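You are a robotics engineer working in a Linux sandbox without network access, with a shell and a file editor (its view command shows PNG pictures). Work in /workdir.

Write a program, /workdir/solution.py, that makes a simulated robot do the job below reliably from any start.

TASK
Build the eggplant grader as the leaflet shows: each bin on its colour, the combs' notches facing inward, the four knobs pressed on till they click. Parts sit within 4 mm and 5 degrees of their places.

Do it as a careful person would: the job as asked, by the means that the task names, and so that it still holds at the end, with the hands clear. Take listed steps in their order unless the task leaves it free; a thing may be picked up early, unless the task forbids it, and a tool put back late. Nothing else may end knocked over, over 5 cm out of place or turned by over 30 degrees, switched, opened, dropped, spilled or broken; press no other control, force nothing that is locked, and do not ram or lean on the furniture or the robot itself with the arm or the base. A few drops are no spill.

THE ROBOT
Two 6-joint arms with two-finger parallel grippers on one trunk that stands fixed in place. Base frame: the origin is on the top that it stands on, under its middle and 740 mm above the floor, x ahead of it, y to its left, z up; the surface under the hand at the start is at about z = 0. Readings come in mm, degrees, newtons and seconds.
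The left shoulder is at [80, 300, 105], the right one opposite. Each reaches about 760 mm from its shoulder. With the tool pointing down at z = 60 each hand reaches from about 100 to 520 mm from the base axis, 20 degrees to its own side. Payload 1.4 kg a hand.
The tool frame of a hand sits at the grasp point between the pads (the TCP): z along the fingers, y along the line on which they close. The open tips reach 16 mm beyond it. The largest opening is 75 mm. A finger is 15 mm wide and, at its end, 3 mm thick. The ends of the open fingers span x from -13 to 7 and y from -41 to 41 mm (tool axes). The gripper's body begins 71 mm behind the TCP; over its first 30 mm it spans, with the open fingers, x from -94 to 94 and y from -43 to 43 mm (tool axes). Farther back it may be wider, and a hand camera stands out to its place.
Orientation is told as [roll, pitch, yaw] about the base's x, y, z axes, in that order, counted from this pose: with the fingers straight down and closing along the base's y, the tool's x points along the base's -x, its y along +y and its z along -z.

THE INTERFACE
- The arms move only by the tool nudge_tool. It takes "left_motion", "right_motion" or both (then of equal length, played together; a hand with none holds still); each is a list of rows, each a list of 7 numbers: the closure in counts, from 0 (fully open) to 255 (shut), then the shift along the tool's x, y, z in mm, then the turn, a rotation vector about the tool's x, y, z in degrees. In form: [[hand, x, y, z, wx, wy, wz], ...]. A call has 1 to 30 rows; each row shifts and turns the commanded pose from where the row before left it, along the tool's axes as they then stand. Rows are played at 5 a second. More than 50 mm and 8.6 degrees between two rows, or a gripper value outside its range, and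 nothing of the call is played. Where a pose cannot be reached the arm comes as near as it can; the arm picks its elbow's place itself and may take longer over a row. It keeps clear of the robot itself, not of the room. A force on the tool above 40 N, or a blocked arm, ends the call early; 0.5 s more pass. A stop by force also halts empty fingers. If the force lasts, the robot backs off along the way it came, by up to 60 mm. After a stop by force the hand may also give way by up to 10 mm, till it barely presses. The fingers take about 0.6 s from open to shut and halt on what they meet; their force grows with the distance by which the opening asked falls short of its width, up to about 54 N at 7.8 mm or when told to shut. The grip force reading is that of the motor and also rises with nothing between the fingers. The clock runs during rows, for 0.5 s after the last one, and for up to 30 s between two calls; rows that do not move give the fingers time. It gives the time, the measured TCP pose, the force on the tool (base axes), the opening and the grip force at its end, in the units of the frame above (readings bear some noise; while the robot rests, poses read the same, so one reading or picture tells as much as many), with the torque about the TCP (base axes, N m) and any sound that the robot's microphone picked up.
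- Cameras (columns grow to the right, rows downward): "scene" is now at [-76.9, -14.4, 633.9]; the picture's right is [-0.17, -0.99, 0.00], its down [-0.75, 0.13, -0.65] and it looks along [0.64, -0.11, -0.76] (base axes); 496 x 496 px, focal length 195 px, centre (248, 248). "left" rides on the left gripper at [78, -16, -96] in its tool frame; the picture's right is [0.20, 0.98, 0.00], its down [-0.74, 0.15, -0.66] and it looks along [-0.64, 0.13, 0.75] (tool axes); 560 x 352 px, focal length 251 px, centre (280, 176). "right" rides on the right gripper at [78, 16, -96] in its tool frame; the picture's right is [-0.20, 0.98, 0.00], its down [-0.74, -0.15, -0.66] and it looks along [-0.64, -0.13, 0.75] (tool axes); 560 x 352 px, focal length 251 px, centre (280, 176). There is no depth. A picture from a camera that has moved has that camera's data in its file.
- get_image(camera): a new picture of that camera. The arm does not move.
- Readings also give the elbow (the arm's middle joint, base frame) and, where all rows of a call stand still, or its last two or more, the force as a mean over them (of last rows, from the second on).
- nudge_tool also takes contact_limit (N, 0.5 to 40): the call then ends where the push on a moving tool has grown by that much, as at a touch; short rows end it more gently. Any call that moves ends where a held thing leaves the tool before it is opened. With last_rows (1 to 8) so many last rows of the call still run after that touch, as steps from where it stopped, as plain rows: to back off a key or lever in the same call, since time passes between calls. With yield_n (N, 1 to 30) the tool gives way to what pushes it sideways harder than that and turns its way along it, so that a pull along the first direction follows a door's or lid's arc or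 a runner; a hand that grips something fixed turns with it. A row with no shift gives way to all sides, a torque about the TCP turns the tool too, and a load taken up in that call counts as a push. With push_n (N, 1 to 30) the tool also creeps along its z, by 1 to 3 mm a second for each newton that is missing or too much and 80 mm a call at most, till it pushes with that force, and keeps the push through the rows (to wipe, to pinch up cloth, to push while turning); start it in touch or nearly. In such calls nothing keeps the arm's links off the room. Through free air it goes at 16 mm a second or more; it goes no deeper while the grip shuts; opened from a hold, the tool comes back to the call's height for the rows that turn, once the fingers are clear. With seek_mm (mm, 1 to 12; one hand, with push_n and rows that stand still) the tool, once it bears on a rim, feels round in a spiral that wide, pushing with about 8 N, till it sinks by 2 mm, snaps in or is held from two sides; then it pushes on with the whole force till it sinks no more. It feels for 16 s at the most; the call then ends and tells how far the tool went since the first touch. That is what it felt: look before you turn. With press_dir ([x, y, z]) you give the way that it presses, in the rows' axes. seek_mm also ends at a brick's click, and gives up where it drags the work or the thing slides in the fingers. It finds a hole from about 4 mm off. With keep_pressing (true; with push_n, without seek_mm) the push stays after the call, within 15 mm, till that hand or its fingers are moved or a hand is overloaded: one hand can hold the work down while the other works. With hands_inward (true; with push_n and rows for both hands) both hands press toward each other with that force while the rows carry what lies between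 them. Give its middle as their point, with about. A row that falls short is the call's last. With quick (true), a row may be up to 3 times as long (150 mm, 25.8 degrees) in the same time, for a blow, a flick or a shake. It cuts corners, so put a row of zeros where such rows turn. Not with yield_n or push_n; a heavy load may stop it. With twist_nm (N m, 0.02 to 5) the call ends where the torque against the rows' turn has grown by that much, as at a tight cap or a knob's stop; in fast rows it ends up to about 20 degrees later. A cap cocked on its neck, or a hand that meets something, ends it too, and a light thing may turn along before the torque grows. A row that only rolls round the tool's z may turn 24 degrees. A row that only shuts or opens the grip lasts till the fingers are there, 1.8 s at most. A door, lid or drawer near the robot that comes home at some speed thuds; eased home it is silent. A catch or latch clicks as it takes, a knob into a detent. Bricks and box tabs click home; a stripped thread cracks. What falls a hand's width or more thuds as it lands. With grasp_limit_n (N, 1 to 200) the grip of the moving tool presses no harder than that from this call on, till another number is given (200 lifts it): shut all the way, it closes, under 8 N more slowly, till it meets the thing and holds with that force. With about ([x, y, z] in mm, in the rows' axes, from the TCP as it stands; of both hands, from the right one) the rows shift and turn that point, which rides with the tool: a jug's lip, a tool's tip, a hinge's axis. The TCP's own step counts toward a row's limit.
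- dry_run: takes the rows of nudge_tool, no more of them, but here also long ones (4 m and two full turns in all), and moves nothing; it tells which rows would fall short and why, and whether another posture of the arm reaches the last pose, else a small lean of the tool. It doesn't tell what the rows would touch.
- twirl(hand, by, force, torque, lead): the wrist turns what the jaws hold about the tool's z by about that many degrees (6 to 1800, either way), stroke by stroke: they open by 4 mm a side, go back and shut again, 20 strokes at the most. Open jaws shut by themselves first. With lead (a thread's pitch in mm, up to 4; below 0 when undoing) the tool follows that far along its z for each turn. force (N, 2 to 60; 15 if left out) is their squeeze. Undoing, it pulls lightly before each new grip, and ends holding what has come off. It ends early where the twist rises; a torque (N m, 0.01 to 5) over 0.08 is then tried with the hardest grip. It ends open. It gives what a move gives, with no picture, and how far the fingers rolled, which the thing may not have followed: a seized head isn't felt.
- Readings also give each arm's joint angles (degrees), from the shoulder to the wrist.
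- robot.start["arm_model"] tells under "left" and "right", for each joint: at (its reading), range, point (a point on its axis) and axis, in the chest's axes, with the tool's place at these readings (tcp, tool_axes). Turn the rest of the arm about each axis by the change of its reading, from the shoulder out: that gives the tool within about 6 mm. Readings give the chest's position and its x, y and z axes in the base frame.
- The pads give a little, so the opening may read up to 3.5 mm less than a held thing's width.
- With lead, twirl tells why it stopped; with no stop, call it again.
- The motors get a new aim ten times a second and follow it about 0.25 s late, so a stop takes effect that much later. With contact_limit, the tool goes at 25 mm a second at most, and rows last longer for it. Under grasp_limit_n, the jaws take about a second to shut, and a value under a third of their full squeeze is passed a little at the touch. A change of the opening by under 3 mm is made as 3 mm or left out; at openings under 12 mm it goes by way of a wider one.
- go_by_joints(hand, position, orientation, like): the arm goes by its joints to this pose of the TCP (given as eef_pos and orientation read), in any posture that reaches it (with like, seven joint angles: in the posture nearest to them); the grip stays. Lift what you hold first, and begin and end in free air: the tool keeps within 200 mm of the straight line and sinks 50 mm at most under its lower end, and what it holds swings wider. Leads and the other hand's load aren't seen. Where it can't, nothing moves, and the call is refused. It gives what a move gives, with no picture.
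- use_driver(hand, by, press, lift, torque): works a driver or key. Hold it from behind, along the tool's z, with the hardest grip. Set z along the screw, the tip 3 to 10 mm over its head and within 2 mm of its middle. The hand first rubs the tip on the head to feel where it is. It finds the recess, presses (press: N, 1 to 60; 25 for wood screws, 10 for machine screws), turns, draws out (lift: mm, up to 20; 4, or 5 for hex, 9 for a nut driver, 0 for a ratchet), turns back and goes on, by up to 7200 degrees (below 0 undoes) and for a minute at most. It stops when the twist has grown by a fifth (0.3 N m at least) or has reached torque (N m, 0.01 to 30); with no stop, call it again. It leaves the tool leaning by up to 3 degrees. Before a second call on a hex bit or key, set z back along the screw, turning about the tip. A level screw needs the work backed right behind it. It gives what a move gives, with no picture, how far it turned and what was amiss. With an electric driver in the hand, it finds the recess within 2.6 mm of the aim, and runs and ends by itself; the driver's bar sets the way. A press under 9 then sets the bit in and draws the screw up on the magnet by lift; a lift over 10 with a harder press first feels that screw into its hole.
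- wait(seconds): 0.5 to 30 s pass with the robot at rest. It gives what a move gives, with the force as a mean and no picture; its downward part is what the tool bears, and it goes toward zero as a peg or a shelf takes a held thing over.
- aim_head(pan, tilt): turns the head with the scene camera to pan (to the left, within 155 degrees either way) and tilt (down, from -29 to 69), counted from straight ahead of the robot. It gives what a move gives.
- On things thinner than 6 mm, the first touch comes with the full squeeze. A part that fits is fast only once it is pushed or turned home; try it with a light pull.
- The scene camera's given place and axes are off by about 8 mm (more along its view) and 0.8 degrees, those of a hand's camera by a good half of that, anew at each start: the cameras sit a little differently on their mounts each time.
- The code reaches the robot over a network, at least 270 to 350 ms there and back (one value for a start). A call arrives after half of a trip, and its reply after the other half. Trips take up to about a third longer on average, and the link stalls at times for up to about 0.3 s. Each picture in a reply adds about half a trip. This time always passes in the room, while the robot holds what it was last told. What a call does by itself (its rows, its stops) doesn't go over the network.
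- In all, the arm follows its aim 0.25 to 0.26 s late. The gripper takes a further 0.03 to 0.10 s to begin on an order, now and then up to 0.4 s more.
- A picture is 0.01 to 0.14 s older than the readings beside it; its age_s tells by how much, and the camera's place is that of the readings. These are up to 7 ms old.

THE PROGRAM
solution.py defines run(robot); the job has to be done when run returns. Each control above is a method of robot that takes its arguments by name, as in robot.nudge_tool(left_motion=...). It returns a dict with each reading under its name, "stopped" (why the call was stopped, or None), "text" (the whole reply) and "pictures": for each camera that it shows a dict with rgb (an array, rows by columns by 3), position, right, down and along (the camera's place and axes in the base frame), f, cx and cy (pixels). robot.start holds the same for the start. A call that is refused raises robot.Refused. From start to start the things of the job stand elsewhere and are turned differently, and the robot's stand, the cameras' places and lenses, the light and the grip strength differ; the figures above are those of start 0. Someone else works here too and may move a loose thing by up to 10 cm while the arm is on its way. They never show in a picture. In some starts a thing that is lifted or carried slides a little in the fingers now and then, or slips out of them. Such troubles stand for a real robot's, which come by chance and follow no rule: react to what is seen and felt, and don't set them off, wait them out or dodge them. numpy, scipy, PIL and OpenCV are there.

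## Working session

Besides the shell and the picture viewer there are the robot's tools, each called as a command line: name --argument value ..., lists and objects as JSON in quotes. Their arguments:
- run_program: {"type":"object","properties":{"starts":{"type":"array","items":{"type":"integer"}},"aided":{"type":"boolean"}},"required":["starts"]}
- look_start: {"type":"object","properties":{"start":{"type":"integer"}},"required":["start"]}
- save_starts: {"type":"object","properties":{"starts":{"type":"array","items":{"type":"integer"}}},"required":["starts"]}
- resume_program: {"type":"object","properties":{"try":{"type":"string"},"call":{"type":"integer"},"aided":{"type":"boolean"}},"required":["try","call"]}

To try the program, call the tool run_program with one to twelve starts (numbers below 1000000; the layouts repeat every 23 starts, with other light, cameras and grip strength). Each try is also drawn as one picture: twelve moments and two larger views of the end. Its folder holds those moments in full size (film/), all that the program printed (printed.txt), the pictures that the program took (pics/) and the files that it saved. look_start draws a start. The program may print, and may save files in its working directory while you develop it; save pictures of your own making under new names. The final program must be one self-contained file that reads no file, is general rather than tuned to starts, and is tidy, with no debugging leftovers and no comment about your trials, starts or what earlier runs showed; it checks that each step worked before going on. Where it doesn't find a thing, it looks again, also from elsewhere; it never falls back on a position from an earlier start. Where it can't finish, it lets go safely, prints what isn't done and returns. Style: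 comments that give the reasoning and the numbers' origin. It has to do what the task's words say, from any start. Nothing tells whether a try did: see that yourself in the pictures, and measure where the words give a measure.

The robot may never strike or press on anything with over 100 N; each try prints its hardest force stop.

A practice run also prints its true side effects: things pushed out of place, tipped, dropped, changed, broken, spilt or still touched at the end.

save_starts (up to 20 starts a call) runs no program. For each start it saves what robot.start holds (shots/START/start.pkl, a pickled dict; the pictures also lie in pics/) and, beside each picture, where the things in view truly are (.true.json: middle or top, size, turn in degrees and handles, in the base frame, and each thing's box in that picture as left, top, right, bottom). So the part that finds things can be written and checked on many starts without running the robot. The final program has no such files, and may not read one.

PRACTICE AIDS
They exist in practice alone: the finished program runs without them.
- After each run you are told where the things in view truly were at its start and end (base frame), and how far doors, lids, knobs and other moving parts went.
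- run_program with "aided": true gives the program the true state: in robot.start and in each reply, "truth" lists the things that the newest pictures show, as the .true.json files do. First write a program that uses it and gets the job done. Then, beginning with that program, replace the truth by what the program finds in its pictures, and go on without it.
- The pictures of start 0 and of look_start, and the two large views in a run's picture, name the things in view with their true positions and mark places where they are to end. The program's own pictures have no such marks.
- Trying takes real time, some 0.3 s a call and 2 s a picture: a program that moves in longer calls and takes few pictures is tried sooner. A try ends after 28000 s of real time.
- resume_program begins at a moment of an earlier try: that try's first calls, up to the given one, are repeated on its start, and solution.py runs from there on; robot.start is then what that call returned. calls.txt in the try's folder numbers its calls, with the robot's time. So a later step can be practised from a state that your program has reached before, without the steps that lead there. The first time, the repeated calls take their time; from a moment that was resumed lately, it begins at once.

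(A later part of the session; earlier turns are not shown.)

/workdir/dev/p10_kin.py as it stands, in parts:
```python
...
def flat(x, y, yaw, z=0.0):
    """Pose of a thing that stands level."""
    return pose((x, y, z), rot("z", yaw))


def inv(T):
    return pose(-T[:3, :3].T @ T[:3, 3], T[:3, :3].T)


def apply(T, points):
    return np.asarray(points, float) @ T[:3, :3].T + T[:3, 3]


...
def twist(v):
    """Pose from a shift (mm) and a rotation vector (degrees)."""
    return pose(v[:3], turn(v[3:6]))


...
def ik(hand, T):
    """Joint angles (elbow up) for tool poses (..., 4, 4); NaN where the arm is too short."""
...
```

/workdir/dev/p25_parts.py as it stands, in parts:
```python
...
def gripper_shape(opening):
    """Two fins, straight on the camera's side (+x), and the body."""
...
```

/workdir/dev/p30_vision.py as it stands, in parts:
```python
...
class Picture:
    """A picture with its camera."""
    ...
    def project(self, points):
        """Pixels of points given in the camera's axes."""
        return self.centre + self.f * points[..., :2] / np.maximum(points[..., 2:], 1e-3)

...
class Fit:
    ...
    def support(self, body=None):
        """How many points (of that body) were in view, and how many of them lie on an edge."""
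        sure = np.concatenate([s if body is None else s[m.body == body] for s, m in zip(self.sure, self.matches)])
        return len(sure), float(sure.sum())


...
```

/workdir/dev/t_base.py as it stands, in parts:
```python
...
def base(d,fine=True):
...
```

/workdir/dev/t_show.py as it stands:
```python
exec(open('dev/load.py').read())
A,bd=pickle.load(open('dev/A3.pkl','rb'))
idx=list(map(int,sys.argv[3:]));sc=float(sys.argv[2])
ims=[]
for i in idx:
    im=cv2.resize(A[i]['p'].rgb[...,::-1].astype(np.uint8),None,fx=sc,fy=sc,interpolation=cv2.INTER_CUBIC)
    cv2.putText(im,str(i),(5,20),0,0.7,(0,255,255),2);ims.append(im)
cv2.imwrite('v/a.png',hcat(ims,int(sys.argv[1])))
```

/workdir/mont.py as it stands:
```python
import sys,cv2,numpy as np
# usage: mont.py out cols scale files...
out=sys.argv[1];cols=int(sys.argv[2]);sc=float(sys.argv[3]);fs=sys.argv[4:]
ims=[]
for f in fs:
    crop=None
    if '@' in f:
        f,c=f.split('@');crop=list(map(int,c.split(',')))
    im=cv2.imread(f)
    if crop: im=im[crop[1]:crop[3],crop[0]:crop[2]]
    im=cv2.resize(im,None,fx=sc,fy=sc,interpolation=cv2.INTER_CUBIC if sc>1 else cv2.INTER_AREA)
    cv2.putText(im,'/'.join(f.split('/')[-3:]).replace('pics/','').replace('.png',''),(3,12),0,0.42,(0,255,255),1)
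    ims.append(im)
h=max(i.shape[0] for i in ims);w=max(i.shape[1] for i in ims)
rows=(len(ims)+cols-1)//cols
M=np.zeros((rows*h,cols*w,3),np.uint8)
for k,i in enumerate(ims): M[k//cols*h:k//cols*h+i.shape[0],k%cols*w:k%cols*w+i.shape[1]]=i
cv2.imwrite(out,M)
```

```bash
cd /workdir && cat > dev/t_fine.py <<'E'
exec(open('dev/t_base.py').read().split("if __name__")[0])
A,bd=pickle.load(open('dev/A2.pkl','rb'));del A
LOG,PICS=pickle.load(open('runs/008_start0/data.pkl','rb'))
for P in PICS: P['p']=Picture(P['pic'])
h='right';PP=PICS[:5];best=None
for st in [(0,0,0),(0,0,6),(0,0,-6)]:
    F=Fit([(P['p'],[gripper_shape(P['width'])],[0]) for P in PP],lambda x:[[inv(CAMERA_MOUNT[h]@twist(x))] for P in PP],[*st,0,0,0],lambda x:x/[3,3,6,.5,.5,.5],WIDE)
    if best is None or F.support()[1]>best.support()[1]: best=F
M=CAMERA_MOUNT[h]@twist(best.x);print(best.x)
S=base(bd);B=flat(340,-113,-90,2);x=np.zeros(6);q0=None;rows=[]
for L in LOG:
    if L['pic'] is None: 
        print(L['tag'],L['cmd'][:3,3],L['T'][:3,3],L['F']);continue
    P=PICS[L['pic']];p=P['p'];Tr=p.camera@inv(CAMERA_MOUNT[h]);C=Tr@M
    for k in range(2 if q0 is None else 1):
      F=Fit([(p,[S,gripper_shape(P['width'])],[0])],lambda x:[[inv(C@twist(x))@B,inv(M)]],x,lambda v:(v-x)/[10,10,10,4,4,4],WIDE if q0 is None or L['tag']=='press' else NEAR);x=F.x
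    Tt=C@twist(x)@inv(M);qc=ik(h,L['cmd']);qr=ik(h,Tr);qt=ik(h,Tt)
    if q0 is None: q0=qc;e0=qt-qr;p0=Tt[:3,3]-Tr[:3,3]
    print('%-6s %5.2f'%(L['tag'],qc[0]-q0[0]),'read-cmd',qr-qc,'true-read',qt-qr-e0,'dp',Tr[:3,3]-L['cmd'][:3,3],Tt[:3,3]-Tr[:3,3]-p0,'%d/%d'%F.support()[::-1],*((Tt[:3,3],L['F']) if L['tag']=='press' else ()))
E
python dev/t_fine.py
```

```text
[ 2.29 -3.9   4.42  0.03 -0.59  0.11]
ramp    0.00 read-cmd [ 0.08 -0.49 -0.12  0.12  0.26  0.04] true-read [0. 0. 0. 0. 0. 0.] dp [ 0.19 -0.22  3.14] [0. 0. 0.] 901/991
ramp    0.25 read-cmd [-0.09 -0.73  0.42 -0.29  0.02 -0.19] true-read [-0.08 -0.04  0.04 -0.05 -0.01  0.02] dp [-0.23 -1.01  1.93] [ 0.23 -0.32  0.02] 909/997
ramp    0.50 read-cmd [-0.24 -0.48  0.53 -0.15 -0.18 -0.43] true-read [-0.17 -0.03  0.08 -0.08 -0.05  0.01] dp [-1.04 -1.99 -0.03] [ 0.41 -0.71 -0.18] 901/990
ramp    0.75 read-cmd [-0.47 -0.73  0.77 -0.4  -0.42 -0.66] true-read [-0.2  -0.01  0.04 -0.06 -0.07 -0.03] dp [-0.72 -2.68  0.18] [ 0.54 -0.77 -0.13] 902/991
ramp    1.00 read-cmd [-0.42 -0.35  0.43 -0.37 -0.29 -0.33] true-read [-0.29 -0.    0.01  0.02 -0.11 -0.04] dp [ 0.5  -1.71 -0.09] [ 0.64 -1.21  0.01] 917/1008
ramp    1.25 read-cmd [-0.26 -0.28  0.31 -0.41 -0.33 -0.35] true-read [-0.29  0.02  0.   -0.03 -0.09 -0.04] dp [ 0.59 -0.5   0.15] [ 0.83 -1.12 -0.06] 933/1027
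ramp    1.50 read-cmd [-0.5  -0.51  0.53 -0.66 -0.57 -0.59] true-read [-0.29 -0.02  0.05 -0.04 -0.09 -0.04] dp [ 1.01 -1.19  0.34] [ 0.71 -1.19 -0.04] 934/1027
ramp    1.75 read-cmd [-0.31 -0.62  0.6  -0.5  -0.29 -0.27] true-read [-0.23 -0.01  0.03 -0.04 -0.05  0.03] dp [-0.01 -1.29  0.55] [ 0.75 -0.94  0.05] 931/1022
ramp    2.00 read-cmd [-0.34 -0.38  0.45 -0.58 -0.34 -0.44] true-read [-0.27 -0.01  0.05 -0.02 -0.07 -0.  ] dp [ 0.88 -0.87  0.04] [ 0.66 -1.18 -0.07] 933/1024
ramp    1.75 read-cmd [-0.23 -0.14  0.12 -0.24 -0.11 -0.19] true-read [-0.14  0.03  0.09 -0.09 -0.07  0.  ] dp [ 0.94 -0.7   0.23] [ 0.37 -0.52 -0.42] 932/1024
ramp    1.50 read-cmd [ 0.02  0.11 -0.13  0.01  0.14  0.06] true-read [-0.12 -0.01  0.14 -0.13 -0.05  0.01] dp [0.62 0.1  0.05] [ 0.27 -0.53 -0.44] 929/1024
ramp    1.25 read-cmd [ 0.07  0.36 -0.39  0.22  0.14  0.22] true-read [-0.   -0.    0.14 -0.12 -0.04 -0.01] dp [ 0.7   0.67 -0.11] [-0.1  -0.04 -0.49] 936/1026
ramp    1.00 read-cmd [ 0.12  0.59 -0.54  0.38  0.35  0.33] true-read [-0.02  0.04  0.01 -0.01 -0.04  0.01] dp [ 0.86  0.47 -0.62] [ 0.05  0.02 -0.13] 931/1027
ramp    0.75 read-cmd [-0.15  0.39 -0.36  0.19 -0.12 -0.1 ] true-read [-0.04  0.07 -0.01 -0.03 -0.04  0.  ] dp [ 0.98 -0.   -0.36] [ 0.24  0.03 -0.2 ] 934/1026
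ramp    0.50 read-cmd [ 0.04  0.18 -0.19  0.02  0.13  0.13] true-read [ 0.03 -0.02  0.06 -0.03 -0.02  0.04] dp [ 0.72  0.42 -0.05] [-0.24  0.12 -0.12] 930/1022
ramp    0.25 read-cmd [-0.03  0.36 -0.21  0.02  0.09  0.25] true-read [-0.02  0.03 -0.06  0.06 -0.03  0.  ] dp [ 0.92  0.3  -0.87] [ 0.03 -0.02  0.11] 920/1014
ramp   -0.00 read-cmd [-0.1   0.31 -0.23  0.14 -0.06 -0.08] true-read [-0.04 -0.04  0.09 -0.05 -0.    0.01] dp [ 0.6  -0.18 -0.57] [-0.09 -0.29 -0.21] 912/999
ramp   -0.25 read-cmd [ 0.15  0.56 -0.48  0.39  0.19  0.17] true-read [-0.04 -0.05  0.11 -0.06  0.01  0.02] dp [ 0.29  0.62 -0.77] [-0.11 -0.31 -0.23] 911/999
ramp   -0.50 read-cmd [ 0.14  0.35 -0.31  0.3   0.19  0.03] true-read [-0.04 -0.03  0.09 -0.1  -0.01 -0.01] dp [ 0.03  0.31 -0.45] [ 0.04 -0.16 -0.28] 914/1000
ramp   -0.75 read-cmd [ 0.16  0.61 -0.58  0.52  0.33  0.09] true-read [ 0.06 -0.04  0.13 -0.09  0.09  0.06] dp [ 0.42  0.25 -0.56] [-0.27 -0.03 -0.38] 912/999
ramp   -1.00 read-cmd [-0.04  0.52 -0.54  0.48  0.03  0.21] true-read [-0.05 -0.01  0.05 -0.05 -0.02 -0.04] dp [ 0.55  0.14 -0.29] [ 0.03 -0.19 -0.2 ] 910/998
ramp   -1.25 read-cmd [-0.04  0.4  -0.21  0.01  0.02 -0.05] true-read [-0.04 -0.07  0.07 -0.02 -0.02 -0.05] dp [ 0.92  0.19 -1.05] [-0.18 -0.27 -0.02] 912/1001
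ramp   -1.50 read-cmd [-0.    0.61 -0.45  0.3   0.2   0.08] true-read [-0.08 -0.02  0.03 -0.02 -0.04 -0.07] dp [ 1.   -0.03 -1.1 ] [ 0.05 -0.32 -0.14] 914/1005
ramp   -1.75 read-cmd [-0.02  0.11 -0.07 -0.08  0.12  0.24] true-read [-0.05 -0.12  0.17 -0.07  0.   -0.02] dp [ 0.77  0.16 -0.16] [-0.36 -0.43 -0.3 ] 914/1001
ramp   -2.00 read-cmd [-0.03  0.28 -0.25  0.2   0.29  0.28] true-read [-0.03 -0.04  0.09 -0.1  -0.02 -0.02] dp [ 0.73 -0.54 -0.34] [-0.04 -0.03 -0.32] 911/1001
ramp   -1.75 read-cmd [-0.2   0.02  0.04 -0.17  0.05  0.05] true-read [-0.11 -0.03  0.1  -0.12 -0.02 -0.04] dp [ 1.12 -0.76 -0.17] [ 0.26 -0.41 -0.35] 915/1002
ramp   -1.50 read-cmd [-0.28 -0.18  0.3  -0.48 -0.16 -0.09] true-read [-0.31 -0.06  0.05 -0.05 -0.09 -0.1 ] dp [ 1.12 -0.66 -0.27] [ 0.62 -1.28 -0.05] 915/1004
ramp   -1.25 read-cmd [-0.19 -0.38  0.5  -0.51 -0.15 -0.23] true-read [-0.32 -0.05  0.06 -0.04 -0.08 -0.06] dp [ 0.22 -0.83 -0.22] [ 0.66 -1.37 -0.09] 915/1002
ramp   -1.00 read-cmd [-0.29 -0.59  0.71 -0.74 -0.35 -0.34] true-read [-0.33 -0.13  0.14 -0.09 -0.1  -0.09] dp [ 0.21 -0.82 -0.04] [ 0.52 -1.49 -0.06] 913/999
ramp   -0.75 read-cmd [-0.45 -0.16  0.17 -0.37 -0.65 -0.56] true-read [-0.28 -0.06  0.1  -0.06 -0.08 -0.02] dp [ 1.08 -0.53  0.21] [ 0.45 -1.19 -0.24] 909/999
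ramp   -0.50 read-cmd [-0.22 -0.27  0.26 -0.3  -0.26 -0.17] true-read [-0.29 -0.05  0.07 -0.06 -0.09 -0.01] dp [ 0.32 -0.5   0.29] [ 0.61 -1.18 -0.11] 910/998
ramp   -0.25 read-cmd [-0.34 -0.37  0.33 -0.51 -0.51 -0.33] true-read [-0.29 -0.1   0.13 -0.09 -0.07 -0.03] dp [ 0.81 -0.29  0.56] [ 0.49 -1.27 -0.12] 909/1000
ramp   -0.00 read-cmd [-0.32 -0.36  0.33 -0.64 -0.49 -0.52] true-read [-0.28 -0.04  0.04 -0.01 -0.08 -0.02] dp [ 1.23 -0.05  0.58] [ 0.55 -1.15  0.01] 912/1001
wait   -0.00 read-cmd [-0.32 -0.36  0.33 -0.64 -0.49 -0.52] true-read [-0.27 -0.06  0.05 -0.03 -0.08 -0.01] dp [ 1.24 -0.04  0.59] [ 0.52 -1.12  0.01] 914/1002
wait   -0.00 read-cmd [-0.31 -0.34  0.3  -0.64 -0.49 -0.52] true-read [-0.26 -0.07  0.06 -0.01 -0.08 -0.01] dp [1.34 0.06 0.6 ] [ 0.44 -1.14  0.06] 915/1003
wait   -0.00 read-cmd [-0.31 -0.35  0.29 -0.63 -0.49 -0.52] true-read [-0.23 -0.09  0.09 -0.05 -0.06  0.01] dp [1.35 0.08 0.71] [ 0.36 -1.04  0.  ] 915/1002
side    0.00 read-cmd [-0.11 -0.19  0.39 -0.55 -0.36 -0.3 ] true-read [-0.25 -0.07  0.09 -0.04 -0.07 -0.  ] dp [ 0.29  0.42 -0.61] [ 0.37 -1.16 -0.12] 912/1002
side    0.00 read-cmd [-0.18 -0.32  0.4  -0.73 -0.32 -0.22] true-read [-0.31 -0.04  0.02  0.01 -0.1  -0.04] dp [1.1  0.41 0.07] [ 0.62 -1.31  0.09] 914/1001
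side    0.00 read-cmd [-0.22 -0.13  0.14 -0.23 -0.19 -0.11] true-read [-0.33 -0.06  0.07 -0.05 -0.08 -0.07] dp [ 0.67 -0.47  0.12] [ 0.73 -1.45 -0.  ] 910/998
side    0.00 read-cmd [-0.26 -0.08  0.15 -0.37 -0.41 -0.44] true-read [-0.31 -0.12  0.18 -0.1  -0.09 -0.06] dp [ 0.91 -0.12 -0.14] [ 0.42 -1.48 -0.21] 911/1000
side    0.00 read-cmd [-0.2  -0.39  0.53 -0.62 -0.17 -0.43] true-read [-0.28 -0.04  0.07 -0.08 -0.08 -0.02] dp [ 0.53 -0.75 -0.24] [ 0.67 -1.11 -0.11] 911/1000
side    0.00 read-cmd [-0.39 -0.2   0.52 -0.68 -0.47 -0.61] true-read [-0.29 -0.03  0.08 -0.09 -0.1  -0.06] dp [ 0.95 -0.89 -1.17] [ 0.69 -1.16 -0.21] 913/1003
dither  0.00 read-cmd [-0.21  0.01 -0.15  0.13 -0.29 -0.14] true-read [-0.04 -0.04  0.06 -0.06 -0.   -0.01] dp [ 0.29 -0.29  0.58] [ 0.08 -0.21 -0.09] 912/1001
dither  0.00 read-cmd [-0.06  0.14 -0.06 -0.05  0.04 -0.  ] true-read [-0.24 -0.04  0.02 -0.01 -0.04 -0.03] dp [ 0.65 -0.12 -0.38] [ 0.58 -1.05  0.13] 911/999
dither  0.00 read-cmd [-0.15  0.18 -0.08 -0.13 -0.16 -0.06] true-read [-0.04  0.04 -0.   -0.02 -0.04 -0.01] dp [ 0.99  0.12 -0.47] [ 0.09 -0.04 -0.18] 907/1001
dither  0.00 read-cmd [-0.14  0.16 -0.23  0.17 -0.07 -0.13] true-read [-0.16 -0.03  0.1  -0.09 -0.03  0.01] dp [ 0.62 -0.37  0.23] [ 0.35 -0.69 -0.24] 909/1000
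dither  0.00 read-cmd [-0.3   0.16 -0.24  0.02 -0.37 -0.25] true-read [-0.04 -0.07  0.09 -0.07 -0.01  0.01] dp [ 1.19 -0.17  0.29] [-0.02 -0.22 -0.03] 911/1000
down    0.00 read-cmd [-0.42  0.11 -0.53  0.24 -0.37 -0.32] true-read [-0.02 -0.1   0.13 -0.07 -0.02  0.02] dp [ 1.93 -0.49  1.91] [-0.24 -0.15 -0.08] 928/1019
down    0.00 read-cmd [-0.34 -0.02 -0.66  0.47 -0.36 -0.28] true-read [-0.11 -0.06  0.05 -0.03 -0.05 -0.06] dp [ 1.46 -0.31  3.05] [ 0.12 -0.45  0.08] 951/1044
down    0.00 read-cmd [-0.29  0.01 -0.65  0.4  -0.36 -0.28] true-read [-0.18 -0.03  0.07 -0.05 -0.07 -0.05] dp [1.59 0.1  2.91] [ 0.27 -0.75 -0.16] 954/1045
down    0.00 read-cmd [-0.38 -0.07 -0.41  0.23 -0.35 -0.28] true-read [-0.07 -0.09  0.11 -0.05 -0.05 -0.02] dp [ 1.5  -0.55  2.22] [-0.19 -0.4  -0.07] 946/1041
down    0.00 read-cmd [-0.26  0.16 -0.68  0.31 -0.34 -0.22] true-read [-0.2  -0.03  0.09 -0.07 -0.07 -0.1 ] dp [1.95 0.53 2.24] [ 0.31 -0.93 -0.22] 952/1047
down    0.00 read-cmd [-0.35  0.07 -0.71  0.29 -0.35 -0.25] true-read [-0.1  -0.08  0.11 -0.08 -0.04 -0.05] dp [2.5  0.3  2.87] [-0.   -0.51 -0.04] 956/1048
down    0.00 read-cmd [-0.34  0.11 -0.72  0.39 -0.35 -0.25] true-read [-0.11 -0.08  0.15 -0.11 -0.04 -0.05] dp [2.16 0.15 2.66] [-0.03 -0.6  -0.18] 946/1041
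down    0.00 read-cmd [-0.3   0.06 -0.55  0.25 -0.35 -0.25] true-read [-0.15 -0.06  0.12 -0.09 -0.04 -0.07] dp [1.89 0.22 2.21] [ 0.12 -0.8  -0.15] 942/1047
down    0.00 read-cmd [-0.27  0.08 -0.63  0.38 -0.33 -0.19] true-read [-0.2  -0.04  0.15 -0.15 -0.06 -0.12] dp [1.73 0.35 2.41] [ 0.28 -0.97 -0.33] 954/1052
press  23.11 read-cmd [-0.59  0.01 -0.53  0.13 -0.02 -0.52] true-read [ 0.07  0.02  0.19 -0.29  0.16  0.22] dp [3.37 0.6  2.17] [ 1.31 -2.03 -1.8 ] 488/583 [ 171.96 -131.46   36.12] [-0.1, -0.2, 1.0]
press [ 170. -130.   33.] [ 172.3 -129.3   34.6] [-0.2, 0.5, 0.9]
press  23.11 read-cmd [-0.6  -0.04 -0.43  0.14 -0.01 -0.54] true-read [ 0.12  0.09  0.18 -0.34  0.2   0.3 ] dp [3.13 0.14 1.89] [ 1.31 -1.85 -1.92] 454/546 [ 171.71 -131.74   29.72] [-0.6, -0.6, 1.1]
press [ 170. -130.   27.] [ 172.4 -129.5   28.6] [0.2, 0.0, 0.1]
press  23.11 read-cmd [-0.51 -0.09 -0.53  0.18 -0.01 -0.52] true-read [ 0.04  0.06  0.28 -0.43  0.2   0.26] dp [3.15 0.76 2.43] [ 1.46 -2.18 -2.18] 427/520 [ 171.88 -131.45   24.  ] [0.3, 0.0, 0.4]
press [ 170. -130.   21.] [ 171.8 -129.9   22.1] [0.2, -0.2, -0.1]
press  23.11 read-cmd [-0.43 -0.05 -0.38  0.09 -0.01 -0.43] true-read [-0.08  0.    0.32 -0.47  0.14  0.14] dp [2.56 0.56 1.69] [ 1.69 -2.47 -2.13] 393/482 [ 171.53 -131.93   17.3 ] [0.5, 0.0, 0.5]
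press [ 170. -130.   15.] [ 171.7 -129.6   18.8] [-0.3, -0.4, 5.4]
press  23.11 read-cmd [-0.3  -0.68 -1.31  1.64  0.   -0.38] true-read [-0.2  -0.04  0.3  -0.4   0.14  0.08] dp [2.2  0.87 7.39] [ 2.05 -2.81 -1.88] 394/482 [ 171.52 -131.97   17.26] [0.7, -0.6, 7.5]
press [ 170. -130.    9.] [ 171.9 -129.7   18.5] [0.0, -0.3, 12.1]
press  23.11 read-cmd [-0.46 -1.44 -2.08  3.05 -0.01 -0.47] true-read [-0.01 -0.08  0.24 -0.31  0.18  0.17] dp [ 2.77  0.6  12.88] [ 1.55 -2.43 -1.53] 388/483 [ 171.6  -131.86   17.1 ] [-0.4, -1.3, 13.9]
press [ 170. -130.    3.] [ 171.8 -129.5   18.3] [-1.2, -1.6, 18.3]
press  23.11 read-cmd [-0.36 -2.26 -2.9   4.61 -0.02 -0.46] true-read [-0.13 -0.18  0.25 -0.26  0.17  0.14] dp [ 2.44  0.85 18.7 ] [ 1.81 -2.75 -1.28] 387/483 [ 171.52 -131.93   17.18] [-1.9, -1.7, 22.0]
press [ 170. -130.   -3.] [ 171.1 -129.5   17.5] [-2.4, -2.0, 24.0]
press  23.11 read-cmd [-0.34 -2.78 -3.59  6.11 -0.02 -0.47] true-read [-0.15 -0.7   0.24 -0.23  0.15  0.06] dp [ 1.99  0.26 22.98] [ 2.25 -2.24  0.43] 392/484 [ 171.52 -132.01   17.16] [-0.7, -3.1, 26.7]
press [ 170. -130.   -9.] [ 170.9 -130.4   15.8] [-1.9, -3.1, 30.4]
```

```bash
cd /workdir
python mont.py v/a.png 2 3 shots/13/pics/000_scene.png@130,90,430,290 shots/4/pics/000_scene.png@130,90,430,290 runs/007_start9/pics/138_scene.png@130,90,430,290 shots/22/pics/000_scene.png@130,60,430,260; ls runs/007_start9/pics | grep scene; python dev/t_show.py 3 1.1 48 49 50 51 52 53 54 55 56 57 58; cp v/a.png v/b.png; python mont.py v/a.png 2 3 shots/13/pics/000_scene.png@130,90,430,290 shots/4/pics/000_scene.png@130,90,430,290 runs/007_start9/pics/138_scene.png@130,90,430,290 shots/22/pics/000_scene.png@130,60,430,260
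```

```text
000_scene.json
000_scene.png
138_scene.json
138_scene.png
```

View /workdir/v/a.png

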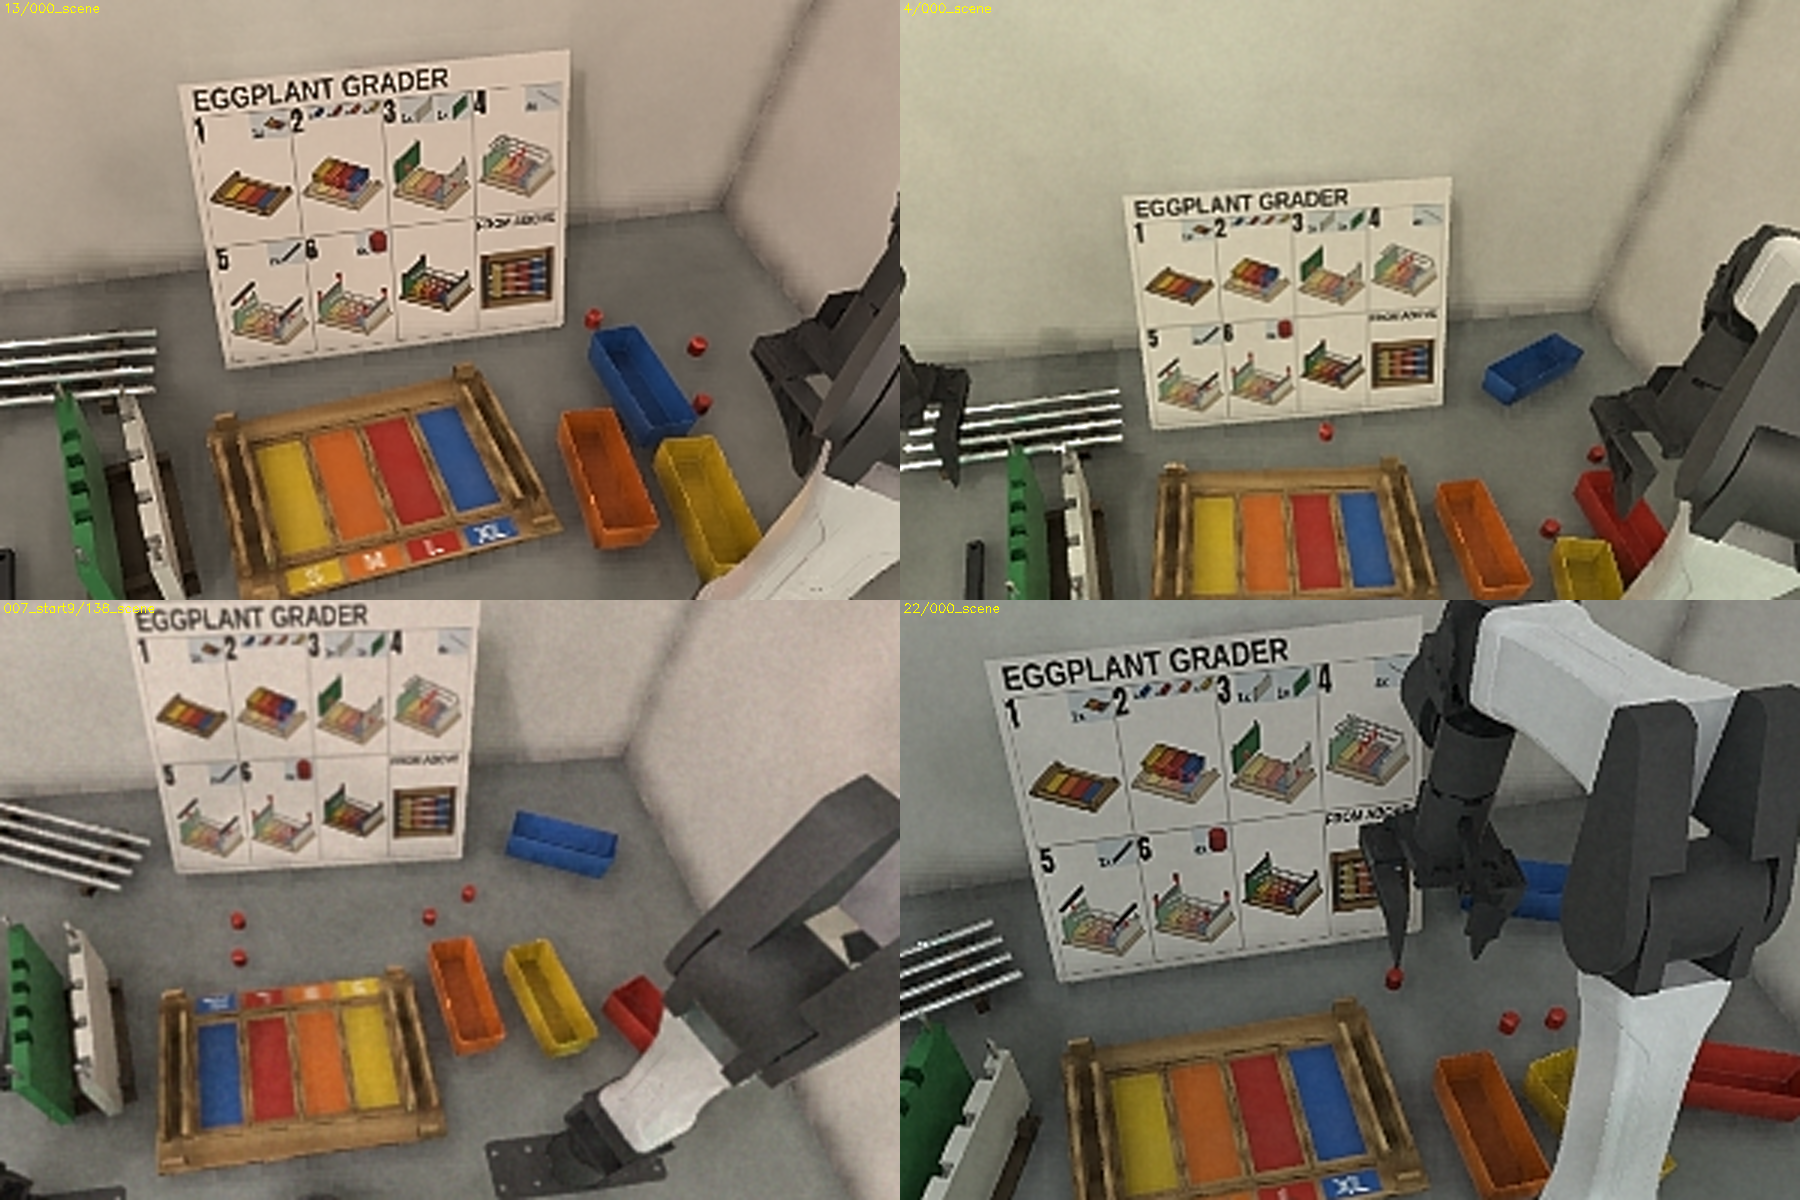

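```bash
cd /workdir && cat > dev/t_leaf.py <<'E'
exec(open('dev/load.py').read())
for s,c,o in [(13,[(227,368),(563,325),(570,50),(179,84)],(0,0,130,90)),(4,[(1152,428),(1444,405),(1452,177),(1123,195)],(900,0,130,90)),(22,[(1060,982),None,(1422,616),(985,660)],(900,600,130,60))]:
    st=pickle.load(open(f'shots/{s}/start.pkl','rb'));p=Picture(st['pictures']['scene'])
    def res(x):
        W,L,t=x[3:];X=[(0,W/2,0),(0,-W/2,0),(L*np.cos(np.radians(t)),-W/2,L*np.sin(np.radians(t))),(L*np.cos(np.radians(t)),W/2,L*np.sin(np.radians(t)))]
        u=p.project(apply(inv(p.camera)@flat(*x[:3]),X))
        return np.concatenate([u[i]-((np.array(c[i])-o[:2])/3+o[2:]-.5) for i in range(4) if c[i]])
    r=least_squares(res,[550,-100,0,420,297,60]);print(s,r.x,r.cost)
print(st.keys());print(st['arm_model']['right'])
for s in range(23):
    st=pickle.load(open(f'shots/{s}/start.pkl','rb'));print(s,st['left_eef_pos'],st['right_eef_pos'],st['left_orientation'],st['right_orientation'],st['head pan, tilt'],st['pictures']['scene']['position'],st['pictures']['left']['f'])
E
python dev/t_leaf.py
```

```text
13 [ 543.58 -181.14    0.14  419.64  300.08   59.35] 0.0155816323675375
4 [ 549.92 -158.6    -0.71  426.09  303.4    58.49] 0.13027909221998799
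22 [ 548.12 -156.68   -2.07  413.08  300.22   62.63] 8.582806648804608e-27
dict_keys(['stopped', 'text', 't', 'left_eef_pos', 'left_orientation', 'left_wrist_force', 'left_ft_torque', 'left_width', 'left_finger_force', 'left_joint angles', 'left_elbow', 'right_eef_pos', 'right_orientation', 'right_wrist_force', 'right_ft_torque', 'right_width', 'right_finger_force', 'right_joint angles', 'right_elbow', 'chest position', 'chest axes', 'head pan, tilt', 'pictures', 'arm_model'])
{'at': [0.4, 25.79, 0.0, 73.65, 82.25, 89.73, 0.33], 'range': [[-148.0, 173.0], [-88.0, 118.0], [0.0, 0.0], [2.0, 175.0], [-88.0, 88.0], [2.0, 178.0], [-118.0, 118.0]], 'point': [[60.0, -300.0, -40.9], [80.0, -299.8, 0.0], [80.0, -299.8, 0.0], [194.9, -299.0, 237.7], [446.4, -297.3, 256.7], [483.7, -297.0, 181.6], [443.2, -297.2, 147.5]], 'axis': [[0.0, 0.0, 1.0], [-0.007, 1.0, 0.0], [0.0, 0.0, 0.0], [-0.007, 1.0, 0.0], [-0.007, 1.0, 0.0], [-0.9995, -0.007, 0.0295], [-0.0296, 0.0045, -0.9996]], 'slides': [False, False, False, False, False, False, False], 'tcp': [395.3, -296.6, 17.8], 'tool_axes': [[-0.9996, -0.0012, 0.0296], [-0.0011, 1.0, 0.0045], [-0.0296, 0.0045, -0.9996]]}
0 [397.1, 296.6, 106.4] [396.7, -296.9, 121.9] [-0.3, 0.8, 0.0] [0.2, 1.5, 0.1] [-9.8, 49.5] [-76.9 -14.4 633.9] 251.0
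1 [397.4, 296.7, 119.9] [397.3, -296.6, 121.8] [-0.3, 0.7, 0.0] [0.3, 1.3, 0.0] [-11.7, 56.9] [-85.8 -15.4 623.4] 251.0
2 [395.6, 296.4, 117.1] [397.8, -296.7, 121.9] [-0.3, 1.1, 0.0] [0.3, 1.3, -0.1] [-6.0, 46.2] [-72.   -9.3 637.8] 251.0
3 [397.2, 296.6, 116.7] [397.6, -297.0, 121.6] [-0.3, 0.7, 0.0] [0.2, 1.3, 0.0] [-9.3, 56.7] [-85.  -12.3 623.7] 251.0
4 [396.2, 296.5, 117.1] [253.9, -482.7, 121.6] [-0.2, 0.9, 0.0] [-0.3, 0.3, 0.0] [-7.4, 50.0] [-76.9 -10.8 633.2] 251.0
5 [396.3, 296.6, 116.8] [396.9, -296.6, 122.0] [-0.2, 0.8, -0.1] [0.3, 1.4, 0.0] [-13.3, 57.6] [-87.1 -17.2 622.6] 251.0
6 [397.0, 296.9, 108.5] [398.4, -296.6, 122.9] [-0.2, 0.8, 0.0] [0.2, 0.8, 0.0] [-5.1, 55.7] [-83.   -6.9 625.1] 251.0
7 [396.7, 296.7, 129.1] [397.4, -297.0, 123.9] [-0.2, 0.9, 0.0] [0.3, 0.8, 0.0] [-2.4, 61.9] [-90.8  -3.  617.1] 251.0
8 [396.1, 297.1, 114.6] [398.0, -296.3, 121.2] [-0.2, 0.8, 0.1] [0.3, 1.2, 0.1] [-9.9, 63.6] [-93.9 -11.5 615.1] 251.0
9 [397.4, 296.6, 125.8] [396.3, -296.4, 108.1] [-0.2, 0.8, 0.0] [0.3, 0.8, 0.0] [-8.0, 63.4] [-93.4  -9.4 615.3] 251.0
10 [395.9, 296.8, 117.1] [396.5, -296.6, 122.4] [-0.2, 1.0, 0.0] [0.2, 1.4, 0.2] [-16.7, 48.6] [-78.3 -24.5 635.2] 251.0
11 [398.4, 296.4, 122.1] [396.8, -296.9, 126.8] [-0.2, 0.6, 0.0] [0.2, 1.2, -0.2] [-15.7, 52.8] [-82.3 -21.8 629. ] 251.0
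12 [394.6, 296.9, 119.2] [396.8, -296.3, 121.9] [-0.2, 1.1, 0.1] [0.2, 1.5, 0.0] [-13.5, 61.7] [-92.2 -16.2 617.4] 251.0
13 [396.7, 296.5, 116.4] [227.9, -505.0, 121.4] [-0.2, 0.8, 0.0] [-0.5, 0.3, -0.1] [-10.1, 54.2] [-82.2 -13.9 627.1] 251.0
14 [398.4, 296.7, 116.3] [397.1, -296.4, 121.9] [-0.3, 0.6, 0.0] [0.2, 1.4, 0.0] [-15.2, 61.9] [-93.  -18.2 617.2] 251.0
15 [396.3, 297.0, 117.3] [396.3, -297.1, 122.5] [-0.2, 1.0, 0.1] [0.1, 1.4, 0.0] [-7.2, 52.5] [-79.6 -10.2 629.6] 251.0
16 [396.7, 296.7, 117.3] [398.4, -296.3, 121.9] [-0.3, 0.9, 0.0] [0.2, 1.0, 0.2] [-10.2, 55.1] [-83.3 -13.8 625.9] 251.0
17 [395.4, 296.4, 117.3] [396.7, -297.0, 121.8] [-0.2, 1.1, 0.0] [0.2, 1.6, 0.0] [-6.6, 58.4] [-86.5  -8.5 621.6] 251.0
18 [394.7, 296.9, 117.3] [397.4, -296.6, 121.7] [-0.2, 1.3, 0.0] [0.4, 1.3, 0.7] [-14.9, 59.7] [-90.2 -18.6 619.9] 251.0
19 [397.5, 296.3, 107.7] [396.4, -296.6, 122.0] [-0.3, 0.7, 0.0] [0.2, 1.5, 0.0] [-4.5, 53.5] [-80.4  -6.3 628.1] 251.0
20 [397.4, 297.0, 124.3] [394.8, -296.6, 123.8] [-0.2, 0.7, 0.1] [0.1, 1.7, 0.0] [-12.4, 54.5] [-83.2 -17.  626.7] 251.0
21 [396.1, 296.7, 116.6] [396.4, -296.4, 121.7] [-0.2, 0.9, 0.0] [0.2, 1.4, 0.1] [-4.1, 49.8] [-76.3  -6.  633.4] 251.0
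22 [398.7, 297.1, 116.8] [395.2, -296.9, 122.9] [-0.2, 0.4, 0.1] [0.3, 1.7, 0.1] [-13.5, 58.9] [-88.8 -17.2 620.8] 251.0
```

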